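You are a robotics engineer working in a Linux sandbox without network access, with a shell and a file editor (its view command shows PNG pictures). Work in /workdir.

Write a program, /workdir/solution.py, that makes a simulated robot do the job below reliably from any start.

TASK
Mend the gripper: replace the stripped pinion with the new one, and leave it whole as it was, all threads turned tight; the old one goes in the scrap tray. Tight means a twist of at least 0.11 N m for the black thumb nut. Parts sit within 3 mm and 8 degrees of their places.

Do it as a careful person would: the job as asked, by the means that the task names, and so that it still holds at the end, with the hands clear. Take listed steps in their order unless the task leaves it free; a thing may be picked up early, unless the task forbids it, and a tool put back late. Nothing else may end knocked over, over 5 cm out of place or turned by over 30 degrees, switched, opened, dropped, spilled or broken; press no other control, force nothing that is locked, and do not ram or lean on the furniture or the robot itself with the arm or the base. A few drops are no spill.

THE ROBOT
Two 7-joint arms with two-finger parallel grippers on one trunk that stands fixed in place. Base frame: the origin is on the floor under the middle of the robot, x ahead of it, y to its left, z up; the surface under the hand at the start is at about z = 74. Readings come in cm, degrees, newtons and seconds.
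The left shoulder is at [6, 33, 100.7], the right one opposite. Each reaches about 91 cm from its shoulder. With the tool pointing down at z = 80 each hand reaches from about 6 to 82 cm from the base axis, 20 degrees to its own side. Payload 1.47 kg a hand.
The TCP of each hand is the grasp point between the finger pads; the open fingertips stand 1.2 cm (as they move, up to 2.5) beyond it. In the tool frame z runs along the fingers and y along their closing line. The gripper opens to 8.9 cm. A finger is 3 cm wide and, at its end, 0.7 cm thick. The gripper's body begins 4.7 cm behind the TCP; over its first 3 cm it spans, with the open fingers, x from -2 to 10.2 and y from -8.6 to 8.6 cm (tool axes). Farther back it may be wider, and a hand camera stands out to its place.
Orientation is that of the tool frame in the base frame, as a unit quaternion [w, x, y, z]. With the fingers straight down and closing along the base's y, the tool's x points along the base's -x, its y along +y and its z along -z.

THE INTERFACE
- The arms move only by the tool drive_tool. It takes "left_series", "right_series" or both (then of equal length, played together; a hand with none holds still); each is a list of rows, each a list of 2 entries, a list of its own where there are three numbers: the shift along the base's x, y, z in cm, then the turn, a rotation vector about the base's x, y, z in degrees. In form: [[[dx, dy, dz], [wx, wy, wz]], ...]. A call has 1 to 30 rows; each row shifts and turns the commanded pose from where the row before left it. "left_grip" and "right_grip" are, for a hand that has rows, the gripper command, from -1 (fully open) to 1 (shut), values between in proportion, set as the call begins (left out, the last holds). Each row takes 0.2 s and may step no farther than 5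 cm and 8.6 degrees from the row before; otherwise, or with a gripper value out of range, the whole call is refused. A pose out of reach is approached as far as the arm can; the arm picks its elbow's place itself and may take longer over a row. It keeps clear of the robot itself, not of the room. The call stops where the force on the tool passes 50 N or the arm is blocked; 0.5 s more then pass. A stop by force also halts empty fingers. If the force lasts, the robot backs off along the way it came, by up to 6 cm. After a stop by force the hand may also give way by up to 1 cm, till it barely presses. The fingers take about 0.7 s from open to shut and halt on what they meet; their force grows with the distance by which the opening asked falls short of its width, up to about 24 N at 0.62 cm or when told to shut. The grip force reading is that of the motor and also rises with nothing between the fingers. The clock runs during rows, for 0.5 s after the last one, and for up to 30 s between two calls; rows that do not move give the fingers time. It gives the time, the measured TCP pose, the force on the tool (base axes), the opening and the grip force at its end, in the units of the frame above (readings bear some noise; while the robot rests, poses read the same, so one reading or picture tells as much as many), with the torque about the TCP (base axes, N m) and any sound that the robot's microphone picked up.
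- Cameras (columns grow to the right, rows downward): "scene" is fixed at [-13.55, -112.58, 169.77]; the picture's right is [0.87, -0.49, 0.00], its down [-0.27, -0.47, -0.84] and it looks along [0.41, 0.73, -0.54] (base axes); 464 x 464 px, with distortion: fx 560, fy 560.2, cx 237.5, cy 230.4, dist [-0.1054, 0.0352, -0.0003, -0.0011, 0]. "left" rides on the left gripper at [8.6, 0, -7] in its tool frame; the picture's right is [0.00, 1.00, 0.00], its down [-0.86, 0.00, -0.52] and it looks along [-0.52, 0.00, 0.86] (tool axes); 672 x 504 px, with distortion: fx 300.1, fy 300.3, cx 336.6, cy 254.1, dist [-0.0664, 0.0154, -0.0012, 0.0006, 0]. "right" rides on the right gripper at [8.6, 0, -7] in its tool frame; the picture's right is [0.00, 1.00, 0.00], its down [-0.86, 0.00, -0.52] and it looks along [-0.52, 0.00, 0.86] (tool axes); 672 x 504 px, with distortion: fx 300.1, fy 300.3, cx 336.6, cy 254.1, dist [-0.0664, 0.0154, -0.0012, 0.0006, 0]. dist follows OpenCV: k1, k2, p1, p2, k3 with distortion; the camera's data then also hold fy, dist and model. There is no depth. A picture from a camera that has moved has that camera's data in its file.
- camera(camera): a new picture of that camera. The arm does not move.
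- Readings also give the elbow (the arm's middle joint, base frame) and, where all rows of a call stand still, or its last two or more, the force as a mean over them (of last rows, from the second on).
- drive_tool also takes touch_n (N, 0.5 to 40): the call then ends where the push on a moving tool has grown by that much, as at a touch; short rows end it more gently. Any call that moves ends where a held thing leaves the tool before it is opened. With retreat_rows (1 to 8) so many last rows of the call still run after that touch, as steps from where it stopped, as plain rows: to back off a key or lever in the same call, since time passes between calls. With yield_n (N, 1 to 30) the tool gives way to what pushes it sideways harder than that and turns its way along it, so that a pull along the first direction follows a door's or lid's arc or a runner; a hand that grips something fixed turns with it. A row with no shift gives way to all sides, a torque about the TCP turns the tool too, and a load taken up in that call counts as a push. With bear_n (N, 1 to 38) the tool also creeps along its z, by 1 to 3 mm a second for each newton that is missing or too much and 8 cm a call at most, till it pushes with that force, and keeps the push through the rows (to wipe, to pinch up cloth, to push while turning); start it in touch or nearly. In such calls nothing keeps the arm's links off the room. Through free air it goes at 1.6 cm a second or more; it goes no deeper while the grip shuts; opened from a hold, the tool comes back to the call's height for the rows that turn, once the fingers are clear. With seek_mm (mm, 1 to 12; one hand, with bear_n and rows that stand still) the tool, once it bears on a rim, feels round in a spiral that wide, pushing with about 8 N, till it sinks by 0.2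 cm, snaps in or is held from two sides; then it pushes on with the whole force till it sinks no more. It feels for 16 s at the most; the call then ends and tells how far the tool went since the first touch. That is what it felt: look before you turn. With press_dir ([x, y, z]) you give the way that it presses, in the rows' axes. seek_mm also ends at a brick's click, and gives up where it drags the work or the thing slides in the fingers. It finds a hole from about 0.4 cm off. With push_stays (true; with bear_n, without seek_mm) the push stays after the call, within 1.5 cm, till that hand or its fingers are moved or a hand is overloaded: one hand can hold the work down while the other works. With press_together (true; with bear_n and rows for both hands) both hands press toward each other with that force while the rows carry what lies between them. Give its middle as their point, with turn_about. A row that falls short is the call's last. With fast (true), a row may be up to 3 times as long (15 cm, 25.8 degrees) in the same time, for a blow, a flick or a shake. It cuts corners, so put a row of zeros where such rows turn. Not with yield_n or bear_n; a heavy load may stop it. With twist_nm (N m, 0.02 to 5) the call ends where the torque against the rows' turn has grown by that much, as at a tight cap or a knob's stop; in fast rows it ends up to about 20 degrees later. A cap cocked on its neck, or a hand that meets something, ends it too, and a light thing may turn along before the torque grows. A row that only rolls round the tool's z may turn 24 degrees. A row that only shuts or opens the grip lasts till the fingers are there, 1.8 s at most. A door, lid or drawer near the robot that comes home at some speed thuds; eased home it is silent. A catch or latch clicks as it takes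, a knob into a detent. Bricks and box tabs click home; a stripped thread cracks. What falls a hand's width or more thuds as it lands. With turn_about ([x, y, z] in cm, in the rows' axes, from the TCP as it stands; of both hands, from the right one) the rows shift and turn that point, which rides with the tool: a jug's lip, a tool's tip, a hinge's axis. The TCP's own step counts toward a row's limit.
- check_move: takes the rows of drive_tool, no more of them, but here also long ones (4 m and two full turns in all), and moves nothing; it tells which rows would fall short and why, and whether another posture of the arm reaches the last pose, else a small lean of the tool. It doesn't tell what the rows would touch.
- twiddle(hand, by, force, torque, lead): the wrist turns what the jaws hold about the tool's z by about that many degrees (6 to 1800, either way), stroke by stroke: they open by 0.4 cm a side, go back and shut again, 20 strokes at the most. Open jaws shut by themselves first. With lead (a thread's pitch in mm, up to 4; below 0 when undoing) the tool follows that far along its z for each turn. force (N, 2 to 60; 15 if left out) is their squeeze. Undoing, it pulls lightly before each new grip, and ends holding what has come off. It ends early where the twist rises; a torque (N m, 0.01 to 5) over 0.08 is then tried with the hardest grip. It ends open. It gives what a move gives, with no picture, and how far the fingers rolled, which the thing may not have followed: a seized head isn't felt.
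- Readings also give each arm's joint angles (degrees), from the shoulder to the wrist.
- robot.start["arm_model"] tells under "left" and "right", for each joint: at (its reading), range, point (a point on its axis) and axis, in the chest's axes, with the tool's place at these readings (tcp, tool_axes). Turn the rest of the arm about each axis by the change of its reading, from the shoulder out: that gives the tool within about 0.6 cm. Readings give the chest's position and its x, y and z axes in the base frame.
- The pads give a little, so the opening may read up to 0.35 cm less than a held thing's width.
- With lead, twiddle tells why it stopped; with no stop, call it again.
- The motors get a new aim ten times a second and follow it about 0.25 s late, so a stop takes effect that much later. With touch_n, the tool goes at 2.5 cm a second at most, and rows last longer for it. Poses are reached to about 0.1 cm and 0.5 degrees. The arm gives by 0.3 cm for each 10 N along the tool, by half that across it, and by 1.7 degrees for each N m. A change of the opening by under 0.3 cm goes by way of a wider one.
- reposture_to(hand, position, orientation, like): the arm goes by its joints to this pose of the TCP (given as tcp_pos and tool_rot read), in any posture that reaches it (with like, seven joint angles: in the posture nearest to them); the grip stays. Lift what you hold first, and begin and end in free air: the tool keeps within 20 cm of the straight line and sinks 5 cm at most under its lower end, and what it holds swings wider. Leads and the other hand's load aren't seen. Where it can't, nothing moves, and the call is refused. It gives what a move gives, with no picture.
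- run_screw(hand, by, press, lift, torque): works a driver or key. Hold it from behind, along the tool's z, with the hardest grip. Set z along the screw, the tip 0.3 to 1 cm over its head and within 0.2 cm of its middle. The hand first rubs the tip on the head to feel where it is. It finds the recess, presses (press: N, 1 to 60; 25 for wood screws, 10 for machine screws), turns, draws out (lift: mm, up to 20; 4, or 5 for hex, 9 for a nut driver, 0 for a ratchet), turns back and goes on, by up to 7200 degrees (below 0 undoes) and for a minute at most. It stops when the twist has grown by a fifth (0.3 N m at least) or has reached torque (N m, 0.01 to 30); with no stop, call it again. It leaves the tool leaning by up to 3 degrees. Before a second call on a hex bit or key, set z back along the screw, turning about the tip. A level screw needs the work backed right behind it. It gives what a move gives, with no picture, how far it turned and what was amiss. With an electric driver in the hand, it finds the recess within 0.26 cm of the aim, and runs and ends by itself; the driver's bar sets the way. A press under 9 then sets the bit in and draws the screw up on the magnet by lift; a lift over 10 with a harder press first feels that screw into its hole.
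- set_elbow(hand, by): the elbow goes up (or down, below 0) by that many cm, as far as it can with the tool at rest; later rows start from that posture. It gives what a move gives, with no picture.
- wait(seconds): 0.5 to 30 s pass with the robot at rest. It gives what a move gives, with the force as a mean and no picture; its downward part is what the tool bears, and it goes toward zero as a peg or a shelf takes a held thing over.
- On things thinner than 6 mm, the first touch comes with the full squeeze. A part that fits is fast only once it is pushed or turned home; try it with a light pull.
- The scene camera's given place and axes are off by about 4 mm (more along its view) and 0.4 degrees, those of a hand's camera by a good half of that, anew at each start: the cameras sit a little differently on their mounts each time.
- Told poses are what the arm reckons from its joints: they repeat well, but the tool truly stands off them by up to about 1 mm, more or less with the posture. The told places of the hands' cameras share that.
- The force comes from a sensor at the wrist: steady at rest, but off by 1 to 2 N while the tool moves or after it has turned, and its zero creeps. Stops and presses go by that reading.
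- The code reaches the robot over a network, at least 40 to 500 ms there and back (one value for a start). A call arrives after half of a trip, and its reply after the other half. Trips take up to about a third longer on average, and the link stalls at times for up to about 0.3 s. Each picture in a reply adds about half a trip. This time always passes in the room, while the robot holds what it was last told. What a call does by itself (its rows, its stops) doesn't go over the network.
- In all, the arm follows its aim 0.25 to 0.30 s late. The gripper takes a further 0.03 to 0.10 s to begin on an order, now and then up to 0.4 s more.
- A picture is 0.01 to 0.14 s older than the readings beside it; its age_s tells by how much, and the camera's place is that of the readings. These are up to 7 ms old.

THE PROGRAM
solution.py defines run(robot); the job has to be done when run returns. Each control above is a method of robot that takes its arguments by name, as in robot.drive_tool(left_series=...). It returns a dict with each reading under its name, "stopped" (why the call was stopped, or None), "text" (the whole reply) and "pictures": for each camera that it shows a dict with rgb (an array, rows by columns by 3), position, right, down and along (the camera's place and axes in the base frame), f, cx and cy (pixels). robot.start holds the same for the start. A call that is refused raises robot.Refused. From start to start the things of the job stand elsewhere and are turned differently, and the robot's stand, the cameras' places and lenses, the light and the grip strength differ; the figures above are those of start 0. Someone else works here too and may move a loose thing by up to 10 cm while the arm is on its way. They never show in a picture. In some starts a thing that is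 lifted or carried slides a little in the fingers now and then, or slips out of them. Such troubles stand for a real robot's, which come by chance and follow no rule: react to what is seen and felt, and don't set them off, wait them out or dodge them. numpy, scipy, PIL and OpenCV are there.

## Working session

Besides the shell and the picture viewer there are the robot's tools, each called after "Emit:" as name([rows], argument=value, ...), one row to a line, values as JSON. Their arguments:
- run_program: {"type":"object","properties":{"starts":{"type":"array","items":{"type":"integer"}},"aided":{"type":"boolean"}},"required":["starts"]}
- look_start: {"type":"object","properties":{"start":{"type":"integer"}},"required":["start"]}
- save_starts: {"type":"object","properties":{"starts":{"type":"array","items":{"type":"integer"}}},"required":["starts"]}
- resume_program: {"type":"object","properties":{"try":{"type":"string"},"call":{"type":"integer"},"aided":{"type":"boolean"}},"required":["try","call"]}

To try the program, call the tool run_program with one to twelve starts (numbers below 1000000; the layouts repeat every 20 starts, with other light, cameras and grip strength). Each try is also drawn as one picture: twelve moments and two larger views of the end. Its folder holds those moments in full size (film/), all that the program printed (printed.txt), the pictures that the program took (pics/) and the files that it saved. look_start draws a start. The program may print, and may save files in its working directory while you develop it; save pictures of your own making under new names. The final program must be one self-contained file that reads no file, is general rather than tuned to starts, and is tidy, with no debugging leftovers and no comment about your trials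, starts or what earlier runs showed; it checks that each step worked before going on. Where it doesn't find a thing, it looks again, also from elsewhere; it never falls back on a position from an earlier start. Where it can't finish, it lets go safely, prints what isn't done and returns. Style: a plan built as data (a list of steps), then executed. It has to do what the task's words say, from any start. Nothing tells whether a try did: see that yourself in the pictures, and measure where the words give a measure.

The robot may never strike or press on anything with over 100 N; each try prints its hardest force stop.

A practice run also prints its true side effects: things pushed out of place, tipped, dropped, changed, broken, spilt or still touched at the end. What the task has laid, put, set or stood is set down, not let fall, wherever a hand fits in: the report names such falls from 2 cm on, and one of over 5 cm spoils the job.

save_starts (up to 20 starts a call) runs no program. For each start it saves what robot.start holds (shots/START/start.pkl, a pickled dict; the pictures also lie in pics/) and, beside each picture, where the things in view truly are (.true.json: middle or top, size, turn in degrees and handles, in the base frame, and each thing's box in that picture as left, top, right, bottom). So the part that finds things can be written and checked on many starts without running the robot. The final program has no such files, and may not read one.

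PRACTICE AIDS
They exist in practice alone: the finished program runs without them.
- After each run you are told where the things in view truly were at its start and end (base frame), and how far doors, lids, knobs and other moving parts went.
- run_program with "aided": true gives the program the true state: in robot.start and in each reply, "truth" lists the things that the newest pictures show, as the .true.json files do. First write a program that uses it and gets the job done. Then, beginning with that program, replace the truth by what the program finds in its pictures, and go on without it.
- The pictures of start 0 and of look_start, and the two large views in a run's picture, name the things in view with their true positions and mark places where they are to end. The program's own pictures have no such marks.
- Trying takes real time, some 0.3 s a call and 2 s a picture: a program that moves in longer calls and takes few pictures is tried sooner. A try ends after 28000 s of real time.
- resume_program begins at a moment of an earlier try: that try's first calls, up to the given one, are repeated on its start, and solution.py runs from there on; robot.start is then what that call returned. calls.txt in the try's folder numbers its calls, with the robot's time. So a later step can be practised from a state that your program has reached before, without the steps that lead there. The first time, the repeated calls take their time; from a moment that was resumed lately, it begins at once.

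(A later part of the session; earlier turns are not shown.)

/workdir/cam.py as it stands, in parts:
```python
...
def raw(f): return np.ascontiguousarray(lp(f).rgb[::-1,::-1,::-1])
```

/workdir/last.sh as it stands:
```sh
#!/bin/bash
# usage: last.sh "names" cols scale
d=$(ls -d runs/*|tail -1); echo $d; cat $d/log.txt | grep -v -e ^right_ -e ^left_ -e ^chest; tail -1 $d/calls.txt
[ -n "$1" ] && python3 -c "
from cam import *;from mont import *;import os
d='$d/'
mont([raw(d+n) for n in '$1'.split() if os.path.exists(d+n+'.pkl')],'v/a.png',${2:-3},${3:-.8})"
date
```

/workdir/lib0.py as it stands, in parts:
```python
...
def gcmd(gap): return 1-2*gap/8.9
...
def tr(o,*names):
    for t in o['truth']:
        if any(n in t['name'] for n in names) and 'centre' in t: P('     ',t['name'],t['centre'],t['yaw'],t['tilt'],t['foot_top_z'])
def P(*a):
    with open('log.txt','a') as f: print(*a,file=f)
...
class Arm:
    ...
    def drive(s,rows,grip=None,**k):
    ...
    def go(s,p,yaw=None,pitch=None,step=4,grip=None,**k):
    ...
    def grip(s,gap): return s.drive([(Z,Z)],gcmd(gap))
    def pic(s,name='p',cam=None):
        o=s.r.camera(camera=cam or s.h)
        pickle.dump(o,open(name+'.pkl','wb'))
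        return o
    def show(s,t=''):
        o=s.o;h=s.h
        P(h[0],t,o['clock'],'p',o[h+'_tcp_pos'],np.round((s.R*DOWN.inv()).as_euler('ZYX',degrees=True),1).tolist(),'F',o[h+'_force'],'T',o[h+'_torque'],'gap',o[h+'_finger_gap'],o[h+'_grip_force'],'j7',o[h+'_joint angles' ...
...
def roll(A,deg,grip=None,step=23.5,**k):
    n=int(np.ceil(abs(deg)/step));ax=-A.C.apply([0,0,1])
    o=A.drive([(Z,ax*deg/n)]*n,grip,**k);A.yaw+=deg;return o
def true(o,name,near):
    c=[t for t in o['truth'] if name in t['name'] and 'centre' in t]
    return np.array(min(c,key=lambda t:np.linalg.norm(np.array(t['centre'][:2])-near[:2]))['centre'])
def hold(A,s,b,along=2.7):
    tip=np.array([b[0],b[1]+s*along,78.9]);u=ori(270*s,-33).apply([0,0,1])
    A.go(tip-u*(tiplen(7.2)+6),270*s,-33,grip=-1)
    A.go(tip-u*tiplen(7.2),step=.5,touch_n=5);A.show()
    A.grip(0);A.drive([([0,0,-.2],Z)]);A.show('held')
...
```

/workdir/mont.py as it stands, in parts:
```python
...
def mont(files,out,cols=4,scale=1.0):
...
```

View /workdir/runs/007_start8/film.png

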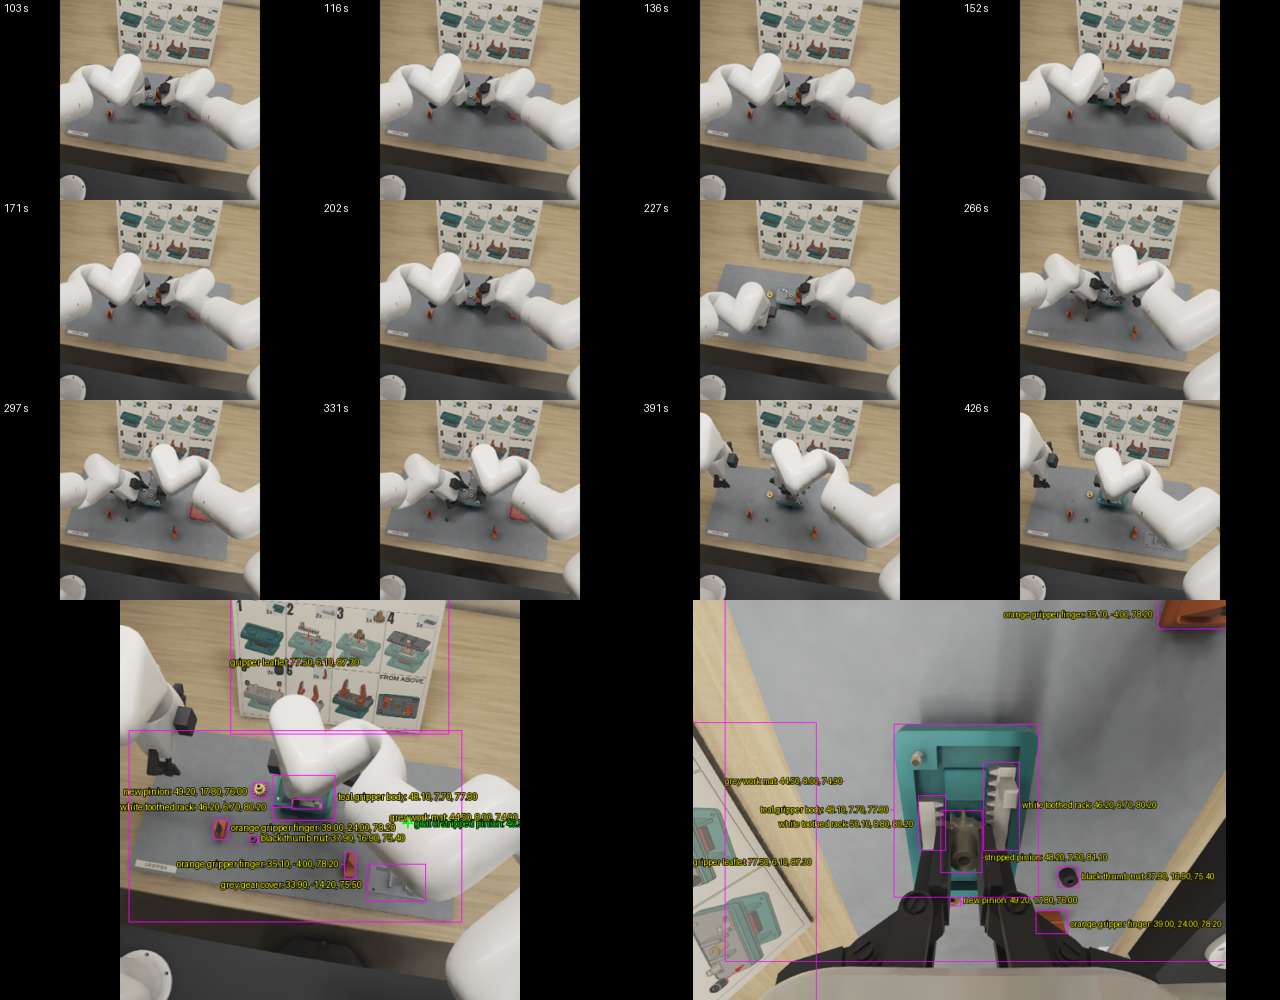

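```bash
cd /workdir && python3 -c "
from cam import *;from mont import *
mont([raw('runs/008_start8/left0'),raw('runs/008_start8/left1'),raw('runs/008_start8/left4'),raw('runs/007_start8/i1'),raw('runs/007_start8/i5'),raw('runs/006_start8/n1'),raw('runs/005_start8/g1'),raw('runs/007_start8/c3'),raw('runs/002_start0/sheet1')],'v/a.png',3,.85)"; cat runs/007_start8/solution.py | sed -n '72,200p'; cat runs/007_start8/log.txt | cut -c1-260 | tail -60
```

```text
    A.go(tip-u*(tiplen(7.2)+6),270*s,-33,grip=-1)
    A.go(tip-u*tiplen(7.2),step=.5,touch_n=5);A.show()
    A.grip(0);A.drive([([0,0,-.2],Z)]);A.show('held')
def unhold(A,s):
    A.grip(8.9);u=A.C.apply([0,0,1]);A.go(A.c-8*u);A.go(A.c+[0,8*s,5],pitch=0)
def run(robot):
    L=Arm(robot,'left');R=Arm(robot,'right')
    c=np.array([45.68,12.88,0])
    L.go(c+[0,0,84.4],270,0);L.pic('m0')
    for off in [(0,0),(.1,0),(0,.17),(-.3,0)]:
        L.go(c+[*off,84.3]);L.show(f'over{off}')
        L.go(c+[*off,83.5],step=.1,touch_n=3);L.show('touch');tr(L.o,'nut')
        L.go(c+[*off,84.3])
    L.go(c+[0,0,86]);L.go([38,17,86]);L.go([38,17,78.6]);L.go([38,17,77],step=.1,touch_n=2);L.show('nut down');L.pic('m1')
    L.grip(3);L.go([38,17,82]);tr(L.pic('m2'),'nut');L.go([38,17,92]);L.go([48,20,92])
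    unhold(R,-1)
    o=L.pic('m3');b=true(o,'body',[48,8]);tr(o,'body','rack','finger')
    hold(L,1,b)
    R.go([48,4.7,91],grip=gcmd(4));o=R.pic('m4');f=true(o,'finger',[47,4]);b=true(o,'body',[48,8])
    R.go([b[0],f[1],84.9],step=1);R.show();R.grip(0);R.show()
    R.drive([([0,0,.15],Z)]*8);R.show('pulled');tr(R.o,'body','rack','finger')
    R.go(R.c+[0,0,2.5]);R.go([36,-4,88.6]);R.go([36,-4,80.3]);R.go([36,-4,78.5],step=.1,touch_n=2);R.show('touch')
    R.grip(4);R.go([36,-4,86]);R.pic('m5');R.go([50.3,3.2,87],grip=gcmd(3));o=R.pic('m6');n=true(o,'nut',[50,3])
    R.go([n[0],n[1],86],-320);R.go([n[0],n[1],82.95],step=1);R.show()
    for k in range(17):
        R.grip(0)
        o=roll(R,140,step=23.5 if k<3 else 25,**({} if k<3 else {'fast':True}));R.show('roll')
        if k>=13:
            z=R.p[2];R.drive([([0,0,.2],Z)]);R.show('pull')
            if R.p[2]-z>.1:break
            R.drive([([0,0,-.2],Z)])
        R.drive([([0,0,.031],Z)],gcmd(2.4))
        try: roll(R,-140,**({'step':47,'fast':True} if k in(5,6) else {}));R.show('back') if k<7 else 0
        except robot.Refused as e: P(e);roll(R,-140)
    R.go([n[0],n[1],86],-270);R.go([36,3,86]);R.go([36,3,78.6]);R.go([36,3,77],step=.1,touch_n=2);R.show('nut down')
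    R.grip(3);R.go([36,3,82]);R.pic('m7');R.go([36,3,88])
    unhold(L,1);L.go([48,30,95])
    R.go([48,8,88],grip=gcmd(5.2));o=R.pic('c0');b=true(o,'cover',[48,8]);tr(o,'body','rack','cover','pinion')
    R.go([48,8,88],-180);R.pic('c1')
    R.go([b[0],b[1],82.85],step=.5,touch_n=4);R.show();R.grip(0);R.show();R.pic('c2')
    for k in range(4):R.drive([([0,0,.2],Z)]);R.show('lift')
    tr(R.o,'body','rack','cover','pinion')
    if R.F[2]<-2:return
    R.go([b[0],b[1],85],step=.3);R.pic('c3');R.go([b[0],b[1],87])
    R.go([34,-14,87]);R.go([34,-14,78.6]);R.go([34,-14,77],step=.1,touch_n=2);R.show('cover down')
    R.grip(5.2);R.go([34,-14,84]);R.pic('c4');R.go([34,-14,88])
    R.go([48,8,88],grip=-1);R.pic('i0');R.go([43,8,84]);R.pic('i1');R.go([48,8,87],-270);R.pic('i2');R.go([48,12,84]);o=R.pic('i3');tr(o,'body','rack','cover','pinion')
    R.grip(3);R.go([b[0],b[1],85]);R.go([b[0],b[1],82.8],step=.5,touch_n=4);R.grip(0);R.show();R.pic('i4')
    for k in range(4):R.drive([([0,0,.2],Z)]);R.show('lift')
    tr(R.pic('i5'),'body','rack','cover','pinion')
r back 282.4 p [50.45, 3.11, 83.08] [39.7, -0.2, 0.3] F [-0.1, 0.7, 0.2] T [-0.08, 0.0, 0.0] gap 2.38 0.0 j7 172.9 
r roll 285.2 p [50.3, 3.26, 83.11] [180.0, -0.1, 0.1] F [-1.7, 3.2, -0.5] T [-0.06, 0.02, -0.02] gap 1.44 27.5 j7 43.3 
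r back 288.1 p [50.4, 3.13, 83.14] [39.5, -0.0, 0.4] F [0.0, 0.1, 0.1] T [-0.03, 0.01, 0.0] gap 2.38 0.2 j7 173.0 
r roll 290.9 p [50.29, 3.24, 83.15] [179.9, -0.3, 0.0] F [-2.9, 1.0, 2.1] T [-0.01, 0.05, 0.02] gap 1.44 28.2 j7 42.9 
r back 294.3 p [50.42, 3.09, 83.11] [39.8, 0.0, 0.3] F [-0.2, -0.3, 0.0] T [0.05, -0.03, -0.01] gap 2.38 0.0 j7 172.8 
r roll 297.1 p [50.32, 3.25, 83.19] [179.7, -0.3, 0.2] F [-2.4, 0.7, 1.9] T [0.0, 0.15, 0.0] gap 1.44 28.3 j7 43.2 
row 1 steps farther than a row can; nothing moved
r roll 302.9 p [50.26, 3.26, 83.18] [-179.8, -0.2, 0.1] F [-1.8, 2.8, -0.4] T [0.04, 0.02, -0.02] gap 1.44 27.9 j7 42.6 
row 1 steps farther than a row can; nothing moved
r roll 308.6 p [50.34, 3.26, 83.27] [179.8, -0.1, -0.1] F [-0.4, 3.0, 0.6] T [0.02, 0.02, -0.01] gap 1.44 28.1 j7 42.9 
r roll 314.2 p [50.34, 3.24, 83.28] [179.9, -0.2, 0.0] F [-1.8, 3.1, -0.2] T [0.0, 0.03, -0.01] gap 1.44 28.1 j7 42.7 
r roll 319.9 p [50.3, 3.25, 83.3] [179.7, -0.3, 0.1] F [-0.9, 2.5, -0.3] T [0.0, 0.03, -0.02] gap 1.44 28.3 j7 42.9 
r roll 325.7 p [50.32, 3.26, 83.34] [179.8, -0.2, 0.2] F [-2.4, 0.8, 1.6] T [0.0, 0.04, 0.0] gap 1.44 28.2 j7 42.8 
r roll 331.4 p [50.33, 3.24, 83.34] [179.7, 0.1, 0.1] F [-1.0, 2.6, -0.1] T [-0.01, 0.0, -0.02] gap 1.44 28.1 j7 43.0 
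r roll 337.2 p [50.35, 3.27, 83.36] [179.9, -0.1, 0.0] F [-0.3, 3.1, -0.1] T [0.07, 0.02, -0.01] gap 1.44 27.8 j7 42.6 
r roll 342.9 p [50.34, 3.27, 83.36] [179.8, -0.2, 0.1] F [-2.4, 1.3, 0.7] T [0.01, 0.05, -0.01] gap 1.44 28.0 j7 42.7 
r pull 343.8 p [50.25, 3.17, 83.38] [179.8, -0.3, 0.1] F [-1.1, 2.6, -2.8] T [-0.01, 0.0, 0.01] gap 1.44 28.4 j7 42.7 
r roll 350.4 p [50.31, 3.25, 83.46] [-179.9, -0.0, 0.2] F [-1.7, 1.6, 0.3] T [0.0, 0.08, 0.01] gap 1.44 27.9 j7 42.7 
r pull 351.2 p [50.32, 3.25, 83.46] [-180.0, 0.0, 0.2] F [-1.4, 2.4, -0.8] T [0.02, 0.03, 0.0] gap 1.44 28.1 j7 42.7 
r roll 357.7 p [50.37, 3.21, 83.47] [-179.9, -0.1, -0.1] F [-0.9, 2.2, 0.9] T [0.01, 0.05, 0.0] gap 1.44 27.9 j7 42.3 
r pull 358.5 p [50.34, 3.23, 83.55] [-180.0, -0.2, -0.1] F [-0.9, 2.3, -0.5] T [0.04, -0.01, 0.0] gap 1.44 28.1 j7 42.4 
r roll 365.6 p [50.3, 3.22, 83.5] [179.9, -0.3, 0.1] F [-1.3, 1.9, -0.2] T [0.03, 0.09, 0.0] gap 1.44 27.6 j7 42.6 
r pull 366.4 p [50.26, 3.25, 83.56] [179.8, -0.3, 0.1] F [-1.7, 2.3, -0.8] T [0.03, 0.05, 0.01] gap 1.44 27.9 j7 42.6 
r nut down 378.3 p [36.08, 2.94, 77.31] [89.8, 0.0, 0.3] F [-0.3, -0.5, 0.1] T [0.04, -0.01, 0.0] gap 2.38 0.2 j7 138.2 stopped in row 15 (right hand): the force on the tool changed by as much as was asked; the commanded pose now lies on the row's line, as far
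      new pinion [49.2, 17.8, 76.0] 174.0 0 [74.8, 77.2]
      grey gear cover [48.0, 7.9, 80.6] -90.0 0 [79.9, 81.4]
      white toothed rack [46.1, 7.0, 80.2] -90.0 0 [79.0, 81.4]
      white toothed rack [49.9, 9.0, 80.2] 90.0 0 [79.0, 81.4]
      stripped pinion [48.0, 7.8, 80.2] -101.0 0 [79.0, 81.4]
      teal gripper body [48.0, 8.0, 77.8] -90.0 0 [74.8, 80.9]
r  394.1 p [48.1, 7.81, 82.82] [179.7, 0.0, 0.5] F [0.0, 0.1, -0.2] T [-0.01, 0.01, 0.0] gap 5.15 0.0 j7 48.5 
r  395.1 p [48.1, 7.9, 82.88] [179.7, 0.1, 0.1] F [-0.5, 2.1, 0.4] T [0.01, -0.02, 0.02] gap 4.02 27.7 j7 48.4 
r lift 396.1 p [48.12, 7.79, 82.94] [179.7, 0.1, 0.2] F [-0.1, 1.2, -0.4] T [0.01, 0.02, 0.0] gap 4.02 27.9 j7 48.3 
r lift 396.9 p [48.1, 7.77, 83.23] [179.7, 0.1, 0.2] F [-0.1, 0.3, -0.3] T [0.01, -0.01, 0.0] gap 4.02 27.7 j7 48.3 
r lift 397.7 p [48.13, 7.77, 83.43] [179.7, 0.1, 0.2] F [0.1, -0.1, -0.3] T [0.02, 0.01, 0.0] gap 4.02 28.0 j7 48.3 
r lift 398.5 p [48.12, 7.76, 83.63] [179.7, 0.1, 0.2] F [-0.1, -0.2, -0.7] T [0.04, -0.01, 0.0] gap 4.02 27.6 j7 48.2 
      new pinion [49.2, 17.8, 76.0] 174.0 0 [74.8, 77.2]
      grey gear cover [48.0, 7.7, 81.4] -90.0 0 [80.6, 82.2]
      white toothed rack [46.1, 6.7, 80.2] -90.0 0 [79.0, 81.4]
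      white toothed rack [49.9, 8.8, 80.2] 90.0 0 [79.0, 81.4]
      stripped pinion [48.0, 7.6, 80.2] -102.0 0 [79.0, 81.4]
      teal gripper body [48.0, 7.7, 77.8] -90.0 0 [74.8, 80.9]
r cover down 406.8 p [34.09, -14.11, 77.83] [179.7, -0.1, 0.2] F [0.2, -0.1, 0.1] T [-0.03, -0.02, 0.01] gap 4.02 28.3 j7 34.2 stopped in row 9 (right hand): the force on the tool changed by as much as was asked; the commanded pose now lies on the row's line, 
      new pinion [49.2, 17.8, 76.0] 174.0 0 [74.8, 77.2]
      grey gear cover [33.9, -14.2, 75.5] -90.0 0 [74.8, 76.3]
      white toothed rack [46.1, 6.7, 80.2] -90.0 0 [79.0, 81.4]
      white toothed rack [49.9, 8.8, 80.2] 90.0 0 [79.0, 81.4]
      stripped pinion [48.0, 7.6, 80.2] -102.0 0 [79.0, 81.4]
      teal gripper body [48.0, 7.7, 77.8] -90.0 0 [74.8, 80.9]
r  422.1 p [48.14, 7.8, 82.78] [89.8, 0.0, 0.3] F [-1.9, 0.3, 0.0] T [0.05, 0.04, 0.0] gap 1.48 28.0 j7 132.7 
r lift 423.0 p [48.13, 7.79, 83.0] [89.7, 0.0, 0.2] F [-0.9, 0.1, -0.5] T [0.04, 0.0, 0.0] gap 1.48 27.8 j7 132.8 
r lift 423.9 p [48.14, 7.8, 83.2] [89.8, 0.0, 0.2] F [-0.4, 0.0, -0.1] T [0.01, 0.05, 0.0] gap 1.48 28.1 j7 132.8 
r lift 424.7 p [48.15, 7.8, 83.41] [89.8, 0.0, 0.2] F [-0.3, 0.0, -0.4] T [0.0, 0.0, -0.01] gap 1.48 28.1 j7 132.8 
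r lift 425.5 p [48.15, 7.79, 83.6] [89.8, 0.0, 0.2] F [0.1, 0.1, -0.3] T [-0.02, 0.04, -0.01] gap 1.48 28.0 j7 132.8 
      new pinion [49.2, 17.8, 76.0] 174.0 0 [74.8, 77.2]
      grey gear cover [33.9, -14.2, 75.5] -90.0 0 [74.8, 76.3]
      white toothed rack [46.2, 6.7, 80.2] -91.0 0 [79.0, 81.4]
      white toothed rack [50.1, 8.8, 80.2] 90.0 0 [79.0, 81.4]
      stripped pinion [48.2, 7.6, 81.1] -101.0 1 [79.9, 82.3]
      teal gripper body [48.1, 7.7, 77.8] -90.0 0 [74.8, 80.9]
```

View /workdir/v/a.png

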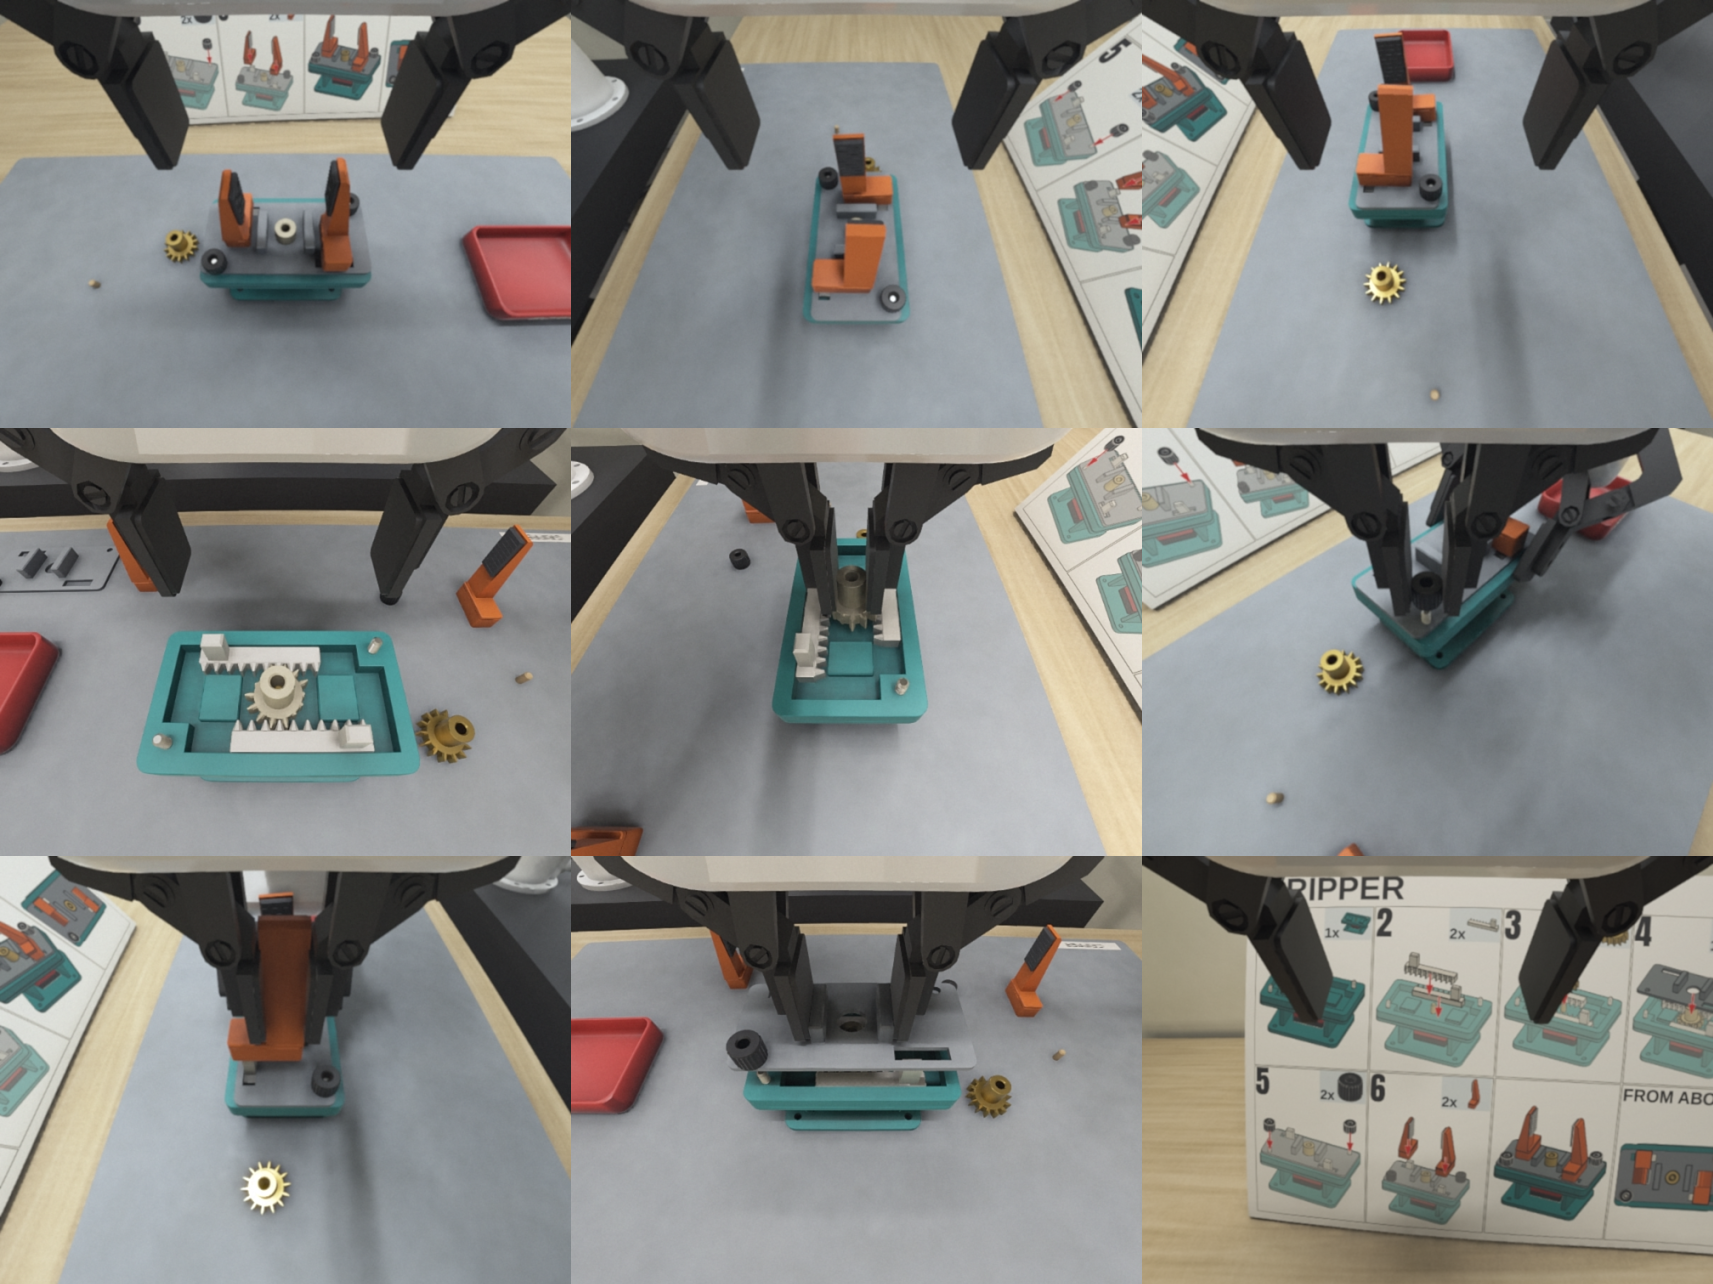

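```bash
cd /workdir && cat lib0.py > solution.py && cat >> solution.py <<'E'
def fine(A,p,n=2):
    for k in range(n):
        e=np.array(p)-A.p
        if np.linalg.norm(e[:2])<.04:break
        A.drive([([e[0],e[1],0],Z)]);A.show('fine')
def run(robot):
    L=Arm(robot,'left');R=Arm(robot,'right');L.show();R.show();P(L.yaw,R.yaw)
    R.go([48.15,7.8,87],step=1);R.pic('a0');R.go([46.5,-14.5,87]);R.pic('a1');R.go([46.5,-14.5,80]);R.go([46.5,-14.5,78],step=.1,touch_n=2);R.show('tray')
    R.grip(3);R.go([46.5,-14.5,84]);tr(R.pic('a2'),'pinion','tray');R.go([44,-20,92])
    L.go([48,12,86],270,0,grip=-1);L.pic('a3');L.go([48,8,86],180);L.pic('a4');L.go([49.2,17.8,86],270);o=L.pic('a5')
    n=true(o,'new pinion',[49,17]);b=true(o,'body',[48,8]);tr(o,'new pinion','body','rack')
    hold(R,-1,b)
    L.go([n[0],n[1],85],grip=gcmd(3));L.go([n[0],n[1],81],step=1,touch_n=4);L.show();L.pic('a6');L.go([n[0],n[1],78.6],step=.5,touch_n=4);L.show();L.grip(0);L.show();L.pic('a7')
    L.go([n[0],n[1],87]);o=L.pic('a8');tr(o,'new pinion','body','rack');L.show()
    n=true(o,'new pinion',[49,17]);b=true(o,'body',[48,8]);off=L.p-n
    t=np.array([b[0]+off[0],b[1]+off[1],0])
    L.go(t+[0,0,87]);L.go(t+[0,0,85.5]);L.show();fine(L,t);tr(L.pic('a9'),'new pinion','body','rack')
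    L.go(t+[0,0,82.3],step=.1,touch_n=3);L.show('in');tr(L.pic('b0'),'new pinion','body','rack')
    for a in (8,8,-8,-8,-8):
        roll(L,a);L.show('roll');L.go(L.c-[0,0,.8],step=.1,touch_n=2);L.show('down');tr(L.o,'new pinion','body','rack')
    tr(L.pic('b1'),'new pinion','body','rack')
    L.grip(3);L.go(L.c+[0,0,4]);tr(L.pic('b2'),'new pinion','body','rack')
E
```

```text
(no output)
```

Emit:
resume_program(try="007_start8", call=317, aided=true)

```text
start 8: the program ran to its end; ended at 480 s after 49 calls; force stops 0; side effects: wj grip body is still touched; picture: runs/009_start8/film.png
truly, at the start (base frame, cm): new pinion middle [49.2, 17.8, 76.0], turned 174.0 degrees; grey gear cover middle [48.0, 8.0, 80.6], turned -90.0 degrees; white toothed rack middle [46.1, 6.7, 80.2], turned -90.0 degrees; orange gripper finger middle [47.3, 4.6, 83.7], turned -90.0 degrees; black thumb nut middle [50.3, 3.2, 80.8], turned -90.0 degrees; orange gripper finger middle [48.7, 11.4, 83.7], turned 90.0 degrees; black thumb nut middle [45.7, 12.8, 80.8], turned -90.0 degrees; stripped pinion middle [48.0, 7.9, 80.2], turned -90.0 degrees; scrap tray top [46.5, -14.5, 75.2], turned -90.0 degrees; scrap tray middle [46.5, -14.5, 75.9], turned -90.0 degrees; teal gripper body middle [48.0, 8.0, 77.8], turned -90.0 degrees; grey work mat middle [44.5, 8.0, 74.9], turned -90.0 degrees; gripper leaflet middle [77.5, 6.1, 87.3], turned -87.0 degrees
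truly, at the end (base frame, cm): new pinion middle [48.5, 8.4, 81.0], turned 159.0 degrees; grey gear cover middle [33.9, -14.2, 75.5], turned -90.0 degrees; white toothed rack middle [46.4, 6.7, 80.2], turned -90.0 degrees; white toothed rack middle [50.2, 8.8, 80.3], turned 90.0 degrees; orange gripper finger middle [35.1, -4.0, 78.2], turned -90.0 degrees; black thumb nut middle [36.1, -18.9, 75.7], turned 98.0 degrees; orange gripper finger middle [39.0, 24.0, 78.2], turned 90.0 degrees; black thumb nut middle [37.9, 16.9, 75.4], turned -82.0 degrees; teal gripper body middle [48.3, 7.7, 77.9], turned -90.0 degrees; grey work mat middle [44.5, 8.0, 74.9], turned -90.0 degrees; scrap tray middle [46.5, -14.5, 75.9], turned -90.0 degrees; gripper leaflet middle [77.5, 6.1, 87.3], turned -87.0 degrees
```

```bash
cd /workdir && ./last.sh "a1 a2 a3 a4 a5 a6 a8 a9 b0 b1 b2" 4 .66 | cut -c1-230
```

```text
runs/009_start8
l  426.8 p [47.91, 30.0, 95.21] [-90.2, -0.2, 0.1] F [0.0, -0.4, 0.4] T [0.07, 0.0, 0.0] gap 8.89 0.0 j7 94.7 taken
r  426.8 p [48.18, 7.8, 83.55] [89.8, 0.0, 0.2] F [-0.1, 0.0, -0.1] T [0.0, -0.01, 0.0] gap 1.48 28.3 j7 132.7 taken
269.8377461075968 -270.1620809807041
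r tray 434.5 p [46.56, -14.52, 78.93] [89.8, 0.0, 0.0] F [-0.2, 0.1, -0.1] T [-0.02, -0.02, 0.0] gap 1.48 27.5 j7 111.8 stopped in row 13 (right hand): the force on the tool changed by as much as was asked; the commanded pose now 
      new pinion [49.2, 17.8, 76.0] 174.0 0 [74.8, 77.2]
      stripped pinion [46.5, -14.7, 76.4] -102.0 0 [75.2, 77.6]
      scrap tray [46.5, -14.5, 75.9] -90.0 0 [74.8, 77.0]
      new pinion [49.2, 17.8, 76.0] 174.0 0 [74.8, 77.2]
      white toothed rack [46.2, 6.8, 80.2] -92.0 0 [79.0, 81.4]
      white toothed rack [50.1, 8.7, 80.2] 89.0 0 [79.0, 81.4]
      teal gripper body [48.2, 7.8, 77.8] -91.0 0 [74.8, 80.9]
r  450.8 p [48.25, 4.07, 80.3] [90.3, -33.2, -0.1] F [-0.2, -0.2, 0.2] T [0.0, -0.03, -0.02] gap 8.89 0.0 j7 72.7 
r held 452.8 p [48.21, 4.06, 80.3] [90.2, -33.1, 0.0] F [-3.0, -1.6, 4.7] T [-0.02, -0.08, 0.01] gap 6.98 28.2 j7 72.8 
l  455.9 p [49.16, 17.87, 81.05] [-89.8, -0.1, 0.2] F [0.1, 0.1, -0.3] T [-0.02, 0.02, 0.0] gap 2.96 0.1 j7 110.3 
l  457.6 p [49.21, 17.84, 78.61] [-89.8, -0.1, 0.2] F [0.2, -0.1, -0.2] T [0.02, 0.03, 0.0] gap 2.96 0.1 j7 110.6 
l  458.6 p [49.19, 17.84, 78.62] [-89.8, -0.1, 0.2] F [0.0, 0.1, 0.3] T [0.04, 0.02, 0.0] gap 1.52 27.6 j7 110.6 
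      new pinion [49.2, 17.8, 84.5] 173.0 0 [83.3, 85.7]
      white toothed rack [46.4, 6.8, 80.2] -90.0 0 [79.0, 81.4]
      white toothed rack [50.2, 8.8, 80.2] 90.0 0 [79.0, 81.4]
      teal gripper body [48.3, 7.8, 77.8] -90.0 0 [74.8, 80.9]
l  459.9 p [49.17, 17.88, 87.11] [-89.8, -0.1, 0.2] F [-0.1, -0.3, -0.4] T [0.05, -0.01, 0.0] gap 1.52 27.9 j7 109.7 
l  462.1 p [48.3, 7.92, 85.53] [-89.8, -0.1, 0.2] F [0.1, 0.1, -0.6] T [-0.01, 0.01, 0.0] gap 1.52 28.1 j7 122.6 
l fine 462.9 p [48.3, 7.93, 85.54] [-89.8, -0.1, 0.2] F [0.1, -0.1, -0.4] T [0.02, 0.02, 0.0] gap 1.52 27.9 j7 122.6 
l fine 463.7 p [48.21, 7.79, 85.52] [-89.9, -0.2, 0.2] F [0.1, 0.0, -0.7] T [-0.01, 0.01, 0.01] gap 1.52 27.5 j7 122.8 
      new pinion [48.2, 7.8, 82.9] 173.0 0 [81.7, 84.1]
      white toothed rack [46.4, 6.8, 80.2] -90.0 0 [79.0, 81.4]
      white toothed rack [50.2, 8.8, 80.2] 90.0 0 [79.0, 81.4]
      teal gripper body [48.3, 7.8, 77.8] -90.0 0 [74.8, 80.9]
l in 466.8 p [48.19, 7.89, 84.59] [-89.9, -0.4, 0.2] F [0.0, 0.2, -0.3] T [-0.03, 0.0, 0.0] gap 1.52 27.9 j7 122.4 stopped in row 12 (left hand): the force on the tool changed by as much as was asked; the commanded pose now lies o
      new pinion [48.2, 7.9, 82.0] 173.0 0 [80.8, 83.2]
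      white toothed rack [46.4, 6.8, 80.2] -90.0 0 [79.0, 81.4]
      white toothed rack [50.2, 8.8, 80.2] 90.0 0 [79.0, 81.4]
      teal gripper body [48.3, 7.8, 77.8] -90.0 0 [74.8, 80.9]
l roll 467.9 p [48.18, 7.85, 84.61] [-81.9, -0.5, 0.1] F [-1.6, 2.4, 1.7] T [-0.33, -0.13, -0.12] gap 1.52 27.3 j7 130.1 
l down 469.1 p [48.22, 7.87, 84.59] [-82.1, -0.4, 0.2] F [-0.7, 1.7, 0.7] T [-0.22, -0.04, -0.05] gap 1.52 27.2 j7 130.1 stopped in row 3 (left hand): the force on the tool changed by as much as was asked (hand on the other arm); 
      new pinion [48.2, 7.8, 82.0] -179.0 0 [80.8, 83.2]
      white toothed rack [46.4, 6.7, 80.2] -90.0 0 [79.0, 81.5]
      white toothed rack [50.2, 8.7, 80.2] 90.0 0 [79.0, 81.5]
      teal gripper body [48.3, 7.7, 77.9] -90.0 0 [74.8, 81.0]
l roll 470.0 p [48.2, 7.91, 84.64] [-74.2, -0.1, -0.1] F [-0.9, 1.5, 0.7] T [-0.19, -0.06, -0.06] gap 1.52 28.5 j7 137.8 
l down 471.2 p [48.24, 7.91, 84.58] [-74.0, -0.2, -0.0] F [-0.1, 0.9, -0.6] T [-0.05, -0.01, 0.0] gap 1.52 27.8 j7 138.0 stopped in row 3 (left hand): the force on the tool changed by as much as was asked (hand on the other arm); 
      new pinion [48.2, 7.9, 82.0] -171.0 0 [80.8, 83.2]
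      white toothed rack [46.4, 6.7, 80.2] -90.0 1 [79.0, 81.5]
      white toothed rack [50.2, 8.7, 80.3] 90.0 1 [79.0, 81.5]
      teal gripper body [48.3, 7.7, 77.9] -90.0 1 [74.8, 81.0]
l roll 472.0 p [48.24, 7.82, 84.67] [-82.0, 0.1, -0.1] F [0.4, 0.9, 0.0] T [-0.08, 0.06, 0.0] gap 1.52 28.1 j7 130.5 
l down 473.1 p [48.23, 7.85, 84.6] [-82.0, -0.2, -0.0] F [-0.1, 0.9, -0.8] T [-0.07, -0.02, 0.0] gap 1.52 28.0 j7 130.2 stopped in row 3 (left hand): the force on the tool changed by as much as was asked (hand on the other arm); t
      new pinion [48.2, 7.8, 82.0] -179.0 0 [80.8, 83.2]
      white toothed rack [46.4, 6.7, 80.2] -90.0 1 [79.0, 81.5]
      white toothed rack [50.2, 8.7, 80.3] 90.0 1 [79.0, 81.5]
      teal gripper body [48.3, 7.7, 77.9] -90.0 1 [74.8, 81.0]
l roll 474.0 p [48.26, 7.85, 84.65] [-89.6, 0.1, 0.1] F [-0.1, 0.1, -0.3] T [-0.01, -0.01, -0.01] gap 1.52 28.0 j7 123.0 
l down 475.6 p [48.31, 7.89, 84.33] [-89.6, 0.0, 0.0] F [-0.3, 1.0, -0.6] T [-0.08, -0.02, -0.03] gap 1.52 27.6 j7 122.9 stopped in row 6 (left hand): the force on the tool changed by as much as was asked (hand on the other arm); 
      new pinion [48.3, 7.8, 81.7] 174.0 0 [80.5, 82.9]
      white toothed rack [46.4, 6.7, 80.2] -90.0 1 [79.0, 81.5]
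      white toothed rack [50.2, 8.7, 80.3] 90.0 1 [79.0, 81.5]
      teal gripper body [48.3, 7.7, 77.9] -90.0 1 [74.8, 81.0]
l roll 476.4 p [48.35, 7.9, 84.47] [-97.9, -0.1, -0.1] F [1.1, 1.6, 1.4] T [-0.25, 0.08, 0.1] gap 1.52 28.1 j7 114.6 
l down 477.6 p [48.22, 7.83, 84.39] [-97.9, -0.2, -0.2] F [-0.5, 1.8, 0.9] T [-0.23, -0.06, -0.01] gap 1.52 28.1 j7 114.7 stopped in row 3 (left hand): the force on the tool changed by as much as was asked (hand on the other arm);
      new pinion [48.2, 7.8, 81.8] 165.0 0 [80.6, 83.0]
      white toothed rack [46.4, 6.6, 80.3] -90.0 1 [79.0, 81.5]
      white toothed rack [50.2, 8.6, 80.3] 90.0 1 [79.0, 81.6]
      teal gripper body [48.3, 7.7, 77.9] -90.0 1 [74.8, 81.1]
      new pinion [48.2, 7.8, 81.8] 165.0 0 [80.6, 83.0]
      white toothed rack [46.4, 6.6, 80.3] -90.0 1 [79.0, 81.5]
      white toothed rack [50.2, 8.6, 80.3] 90.0 1 [79.0, 81.6]
      teal gripper body [48.3, 7.7, 77.9] -90.0 1 [74.8, 81.1]
      new pinion [48.5, 8.4, 81.0] 159.0 37 [79.0, 83.0]
      white toothed rack [46.4, 6.7, 80.2] -90.0 1 [79.0, 81.5]
      white toothed rack [50.2, 8.8, 80.3] 90.0 1 [79.0, 81.5]
      teal gripper body [48.3, 7.7, 77.9] -90.0 1 [74.8, 81.0]
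366 479.6 s camera
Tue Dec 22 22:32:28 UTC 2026
```

View /workdir/v/a.png

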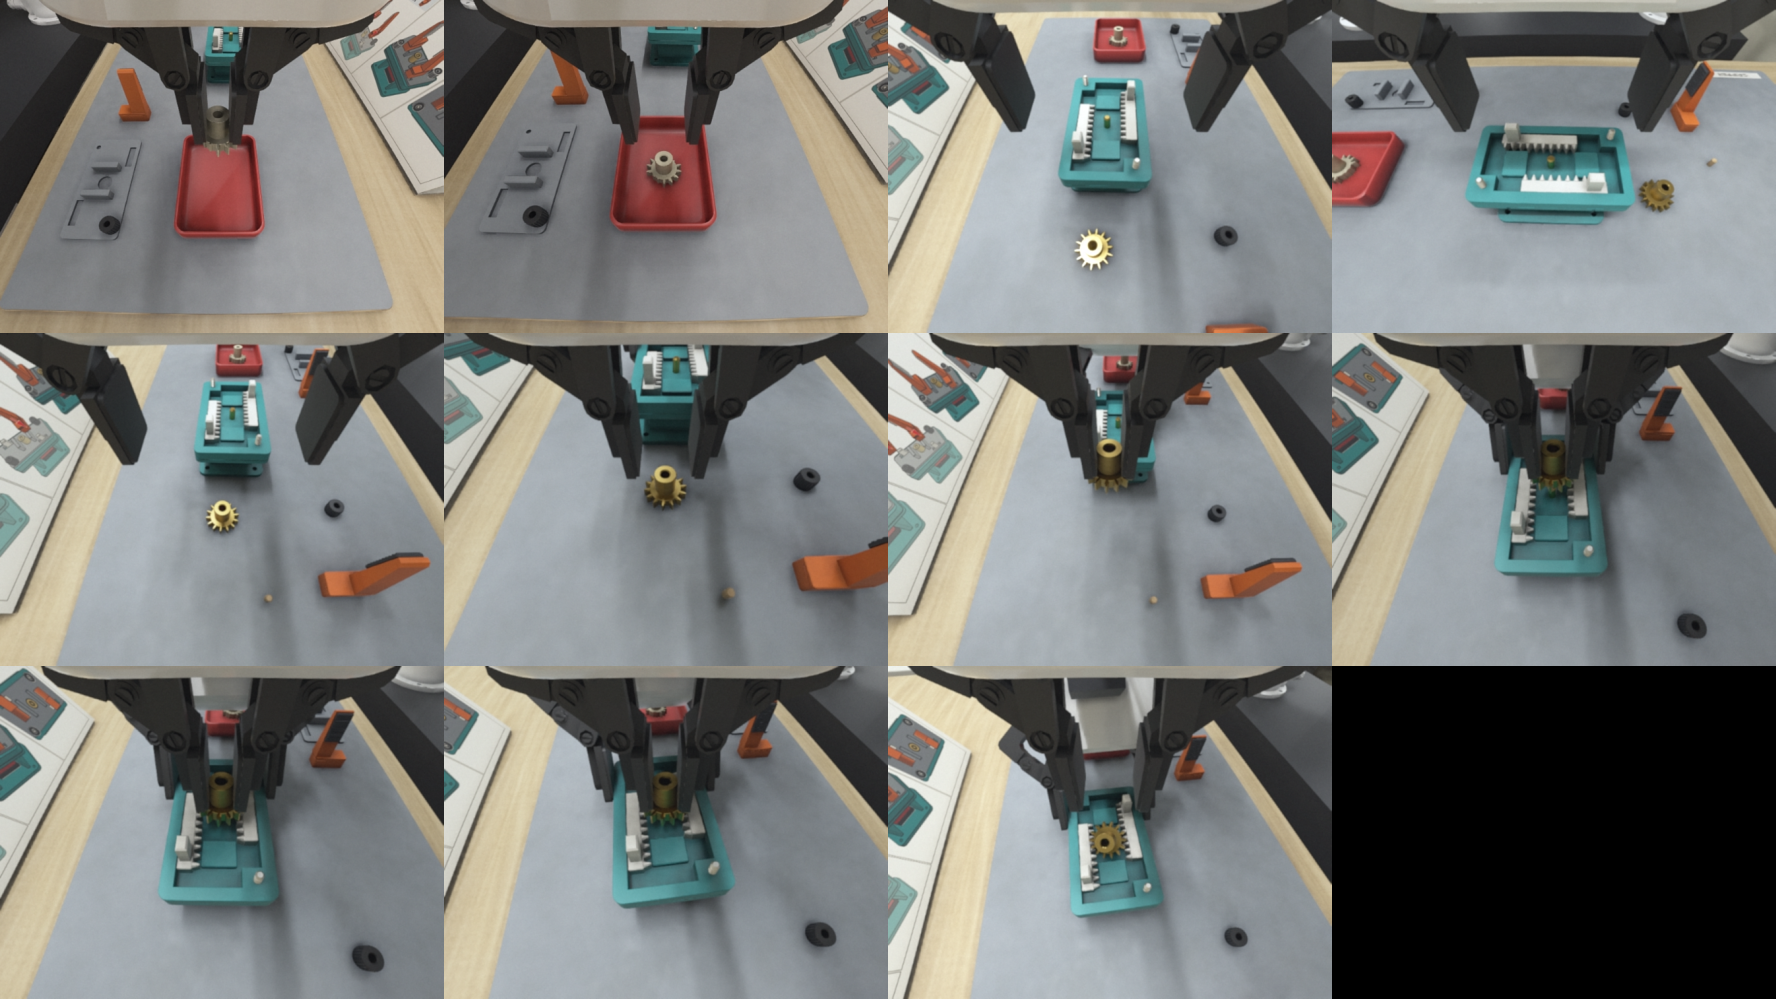

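```bash
cd /workdir; cat lib0.py > solution.py && cat >> solution.py <<'E'
def fine(A,p,n=2):
    for k in range(n):
        e=np.array(p)-A.p
        if np.linalg.norm(e[:2])<.04:break
        A.drive([([e[0],e[1],0],Z)]);A.show('fine')
def run(robot):
    L=Arm(robot,'left');R=Arm(robot,'right')
    R.go([48.15,7.8,87],step=1);R.go([46.5,-14.5,87]);R.go([46.5,-14.5,79.5]);R.go([46.5,-14.5,78],step=.1,touch_n=2);R.show('tray')
    R.grip(3);R.go([46.5,-14.5,84])
    R.go([36.1,-18.9,84]);R.go([36.1,-18.9,77.85],step=1);R.grip(0);R.show();R.go([36.1,-18.9,81]);R.go([38,-24,81]);R.go([38,-24,78.2]);R.go([38,-24,77],step=.1,touch_n=2);R.show();R.grip(3)
    R.go([38,-24,92]);R.go([34,-18,92])
    L.go([49.2,17.8,86],270,grip=gcmd(3));o=L.pic('a5')
    n=true(o,'new pinion',[49,17]);b=true(o,'body',[48,8]);tr(o,'new pinion','body','rack')
    L.go([n[0],n[1],78.6],step=1);L.show();L.grip(0);L.show()
    L.go([n[0],n[1],87]);o=L.pic('a8');tr(o,'new pinion','body','rack');L.show()
    n=true(o,'new pinion',[49,17]);b=true(o,'body',[48,8]);off=L.p-n
    t=np.array([b[0]+off[0],b[1]+off[1],0])
    L.go(t+[0,0,87]);L.go(t+[0,0,85.0]);L.show();fine(L,t);tr(L.pic('a9'),'new pinion','body','rack')
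    for off in ([.25,0,0],[0,.15,0],[0,0,0]):
        L.go(t+off+[0,0,84.8]);L.go(t+off+[0,0,82.3],step=.1,touch_n=2);L.show(f'in{off}');tr(L.pic('b0'),'new pinion','body','rack')
    for a in (-6,-6,6,6,6,6):
        roll(L,a);L.show('roll');L.go(L.c-[0,0,.8],step=.1,touch_n=2);L.show('down');tr(L.o,'new pinion','body','rack')
    tr(L.pic('b1'),'new pinion','body','rack')
    L.grip(3);L.go(L.c+[0,0,4]);tr(L.pic('b2'),'new pinion','body','rack')
    L.go([48,30,95])
    R.go([33.9,-14.2,90],-180,grip=gcmd(5.2));R.pic('b3');R.go([33.9,-14.2,77.8],step=1,touch_n=4);R.grip(0);R.show();R.go([33.9,-14.2,87.5]);R.go([48,7.8,87.5]);o=R.pic('b4')
    n=true(o,'cover',[49,17]);b=true(o,'body',[48,8]);off=R.p-n;tr(o,'new pinion','body','rack','cover')
    t=np.array([b[0]+off[0],b[1]+off[1],0])
    R.go(t+[0,0,85]);fine(R,t);R.pic('b5');R.go(t+[0,0,82.3],step=.1,touch_n=2);R.show('cover');tr(R.pic('b6'),'new pinion','body','rack','cover')
    R.go(t+[0,0,82.3],step=.1,touch_n=4);R.show('cover');tr(R.o,'new pinion','body','rack','cover')
    R.grip(5.2);R.go(R.c+[0,0,4]);tr(R.pic('b7'),'new pinion','body','rack','cover')
E
```

```text
(no output)
```

Emit:
resume_program(try="007_start8", call=317, aided=true)

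```text
start 8: the program ran to its end; ended at 508 s after 69 calls; force stops 0; side effects: none; picture: runs/010_start8/film.png
truly, at the start (base frame, cm): new pinion middle [49.2, 17.8, 76.0], turned 174.0 degrees; grey gear cover middle [48.0, 8.0, 80.6], turned -90.0 degrees; white toothed rack middle [46.1, 6.7, 80.2], turned -90.0 degrees; orange gripper finger middle [47.3, 4.6, 83.7], turned -90.0 degrees; black thumb nut middle [50.3, 3.2, 80.8], turned -90.0 degrees; orange gripper finger middle [48.7, 11.4, 83.7], turned 90.0 degrees; black thumb nut middle [45.7, 12.8, 80.8], turned -90.0 degrees; stripped pinion middle [48.0, 7.9, 80.2], turned -90.0 degrees; scrap tray top [46.5, -14.5, 75.2], turned -90.0 degrees; scrap tray middle [46.5, -14.5, 75.9], turned -90.0 degrees; teal gripper body middle [48.0, 8.0, 77.8], turned -90.0 degrees; grey work mat middle [44.5, 8.0, 74.9], turned -90.0 degrees; gripper leaflet middle [77.5, 6.1, 87.3], turned -87.0 degrees
truly, at the end (base frame, cm): new pinion middle [48.2, 7.8, 80.2], turned -175.0 degrees; grey gear cover middle [48.4, 7.9, 81.9], turned -91.0 degrees; white toothed rack middle [46.2, 6.8, 80.2], turned -91.0 degrees; white toothed rack middle [50.1, 8.9, 80.2], turned 89.0 degrees; orange gripper finger middle [35.1, -4.0, 78.2], turned -90.0 degrees; black thumb nut middle [38.0, -24.0, 75.4], turned 98.0 degrees; orange gripper finger middle [39.0, 24.0, 78.2], turned 90.0 degrees; black thumb nut middle [37.9, 16.9, 75.4], turned -82.0 degrees; stripped pinion middle [46.5, -14.6, 76.4], turned -102.0 degrees; scrap tray top [46.5, -14.5, 75.2], turned -90.0 degrees; teal gripper body middle [48.2, 7.8, 77.8], turned -91.0 degrees; grey work mat middle [44.5, 8.0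, 74.9], turned -90.0 degrees; scrap tray middle [46.5, -14.5, 75.9], turned -90.0 degrees; gripper leaflet middle [77.5, 6.1, 87.3], turned -87.0 degrees
```

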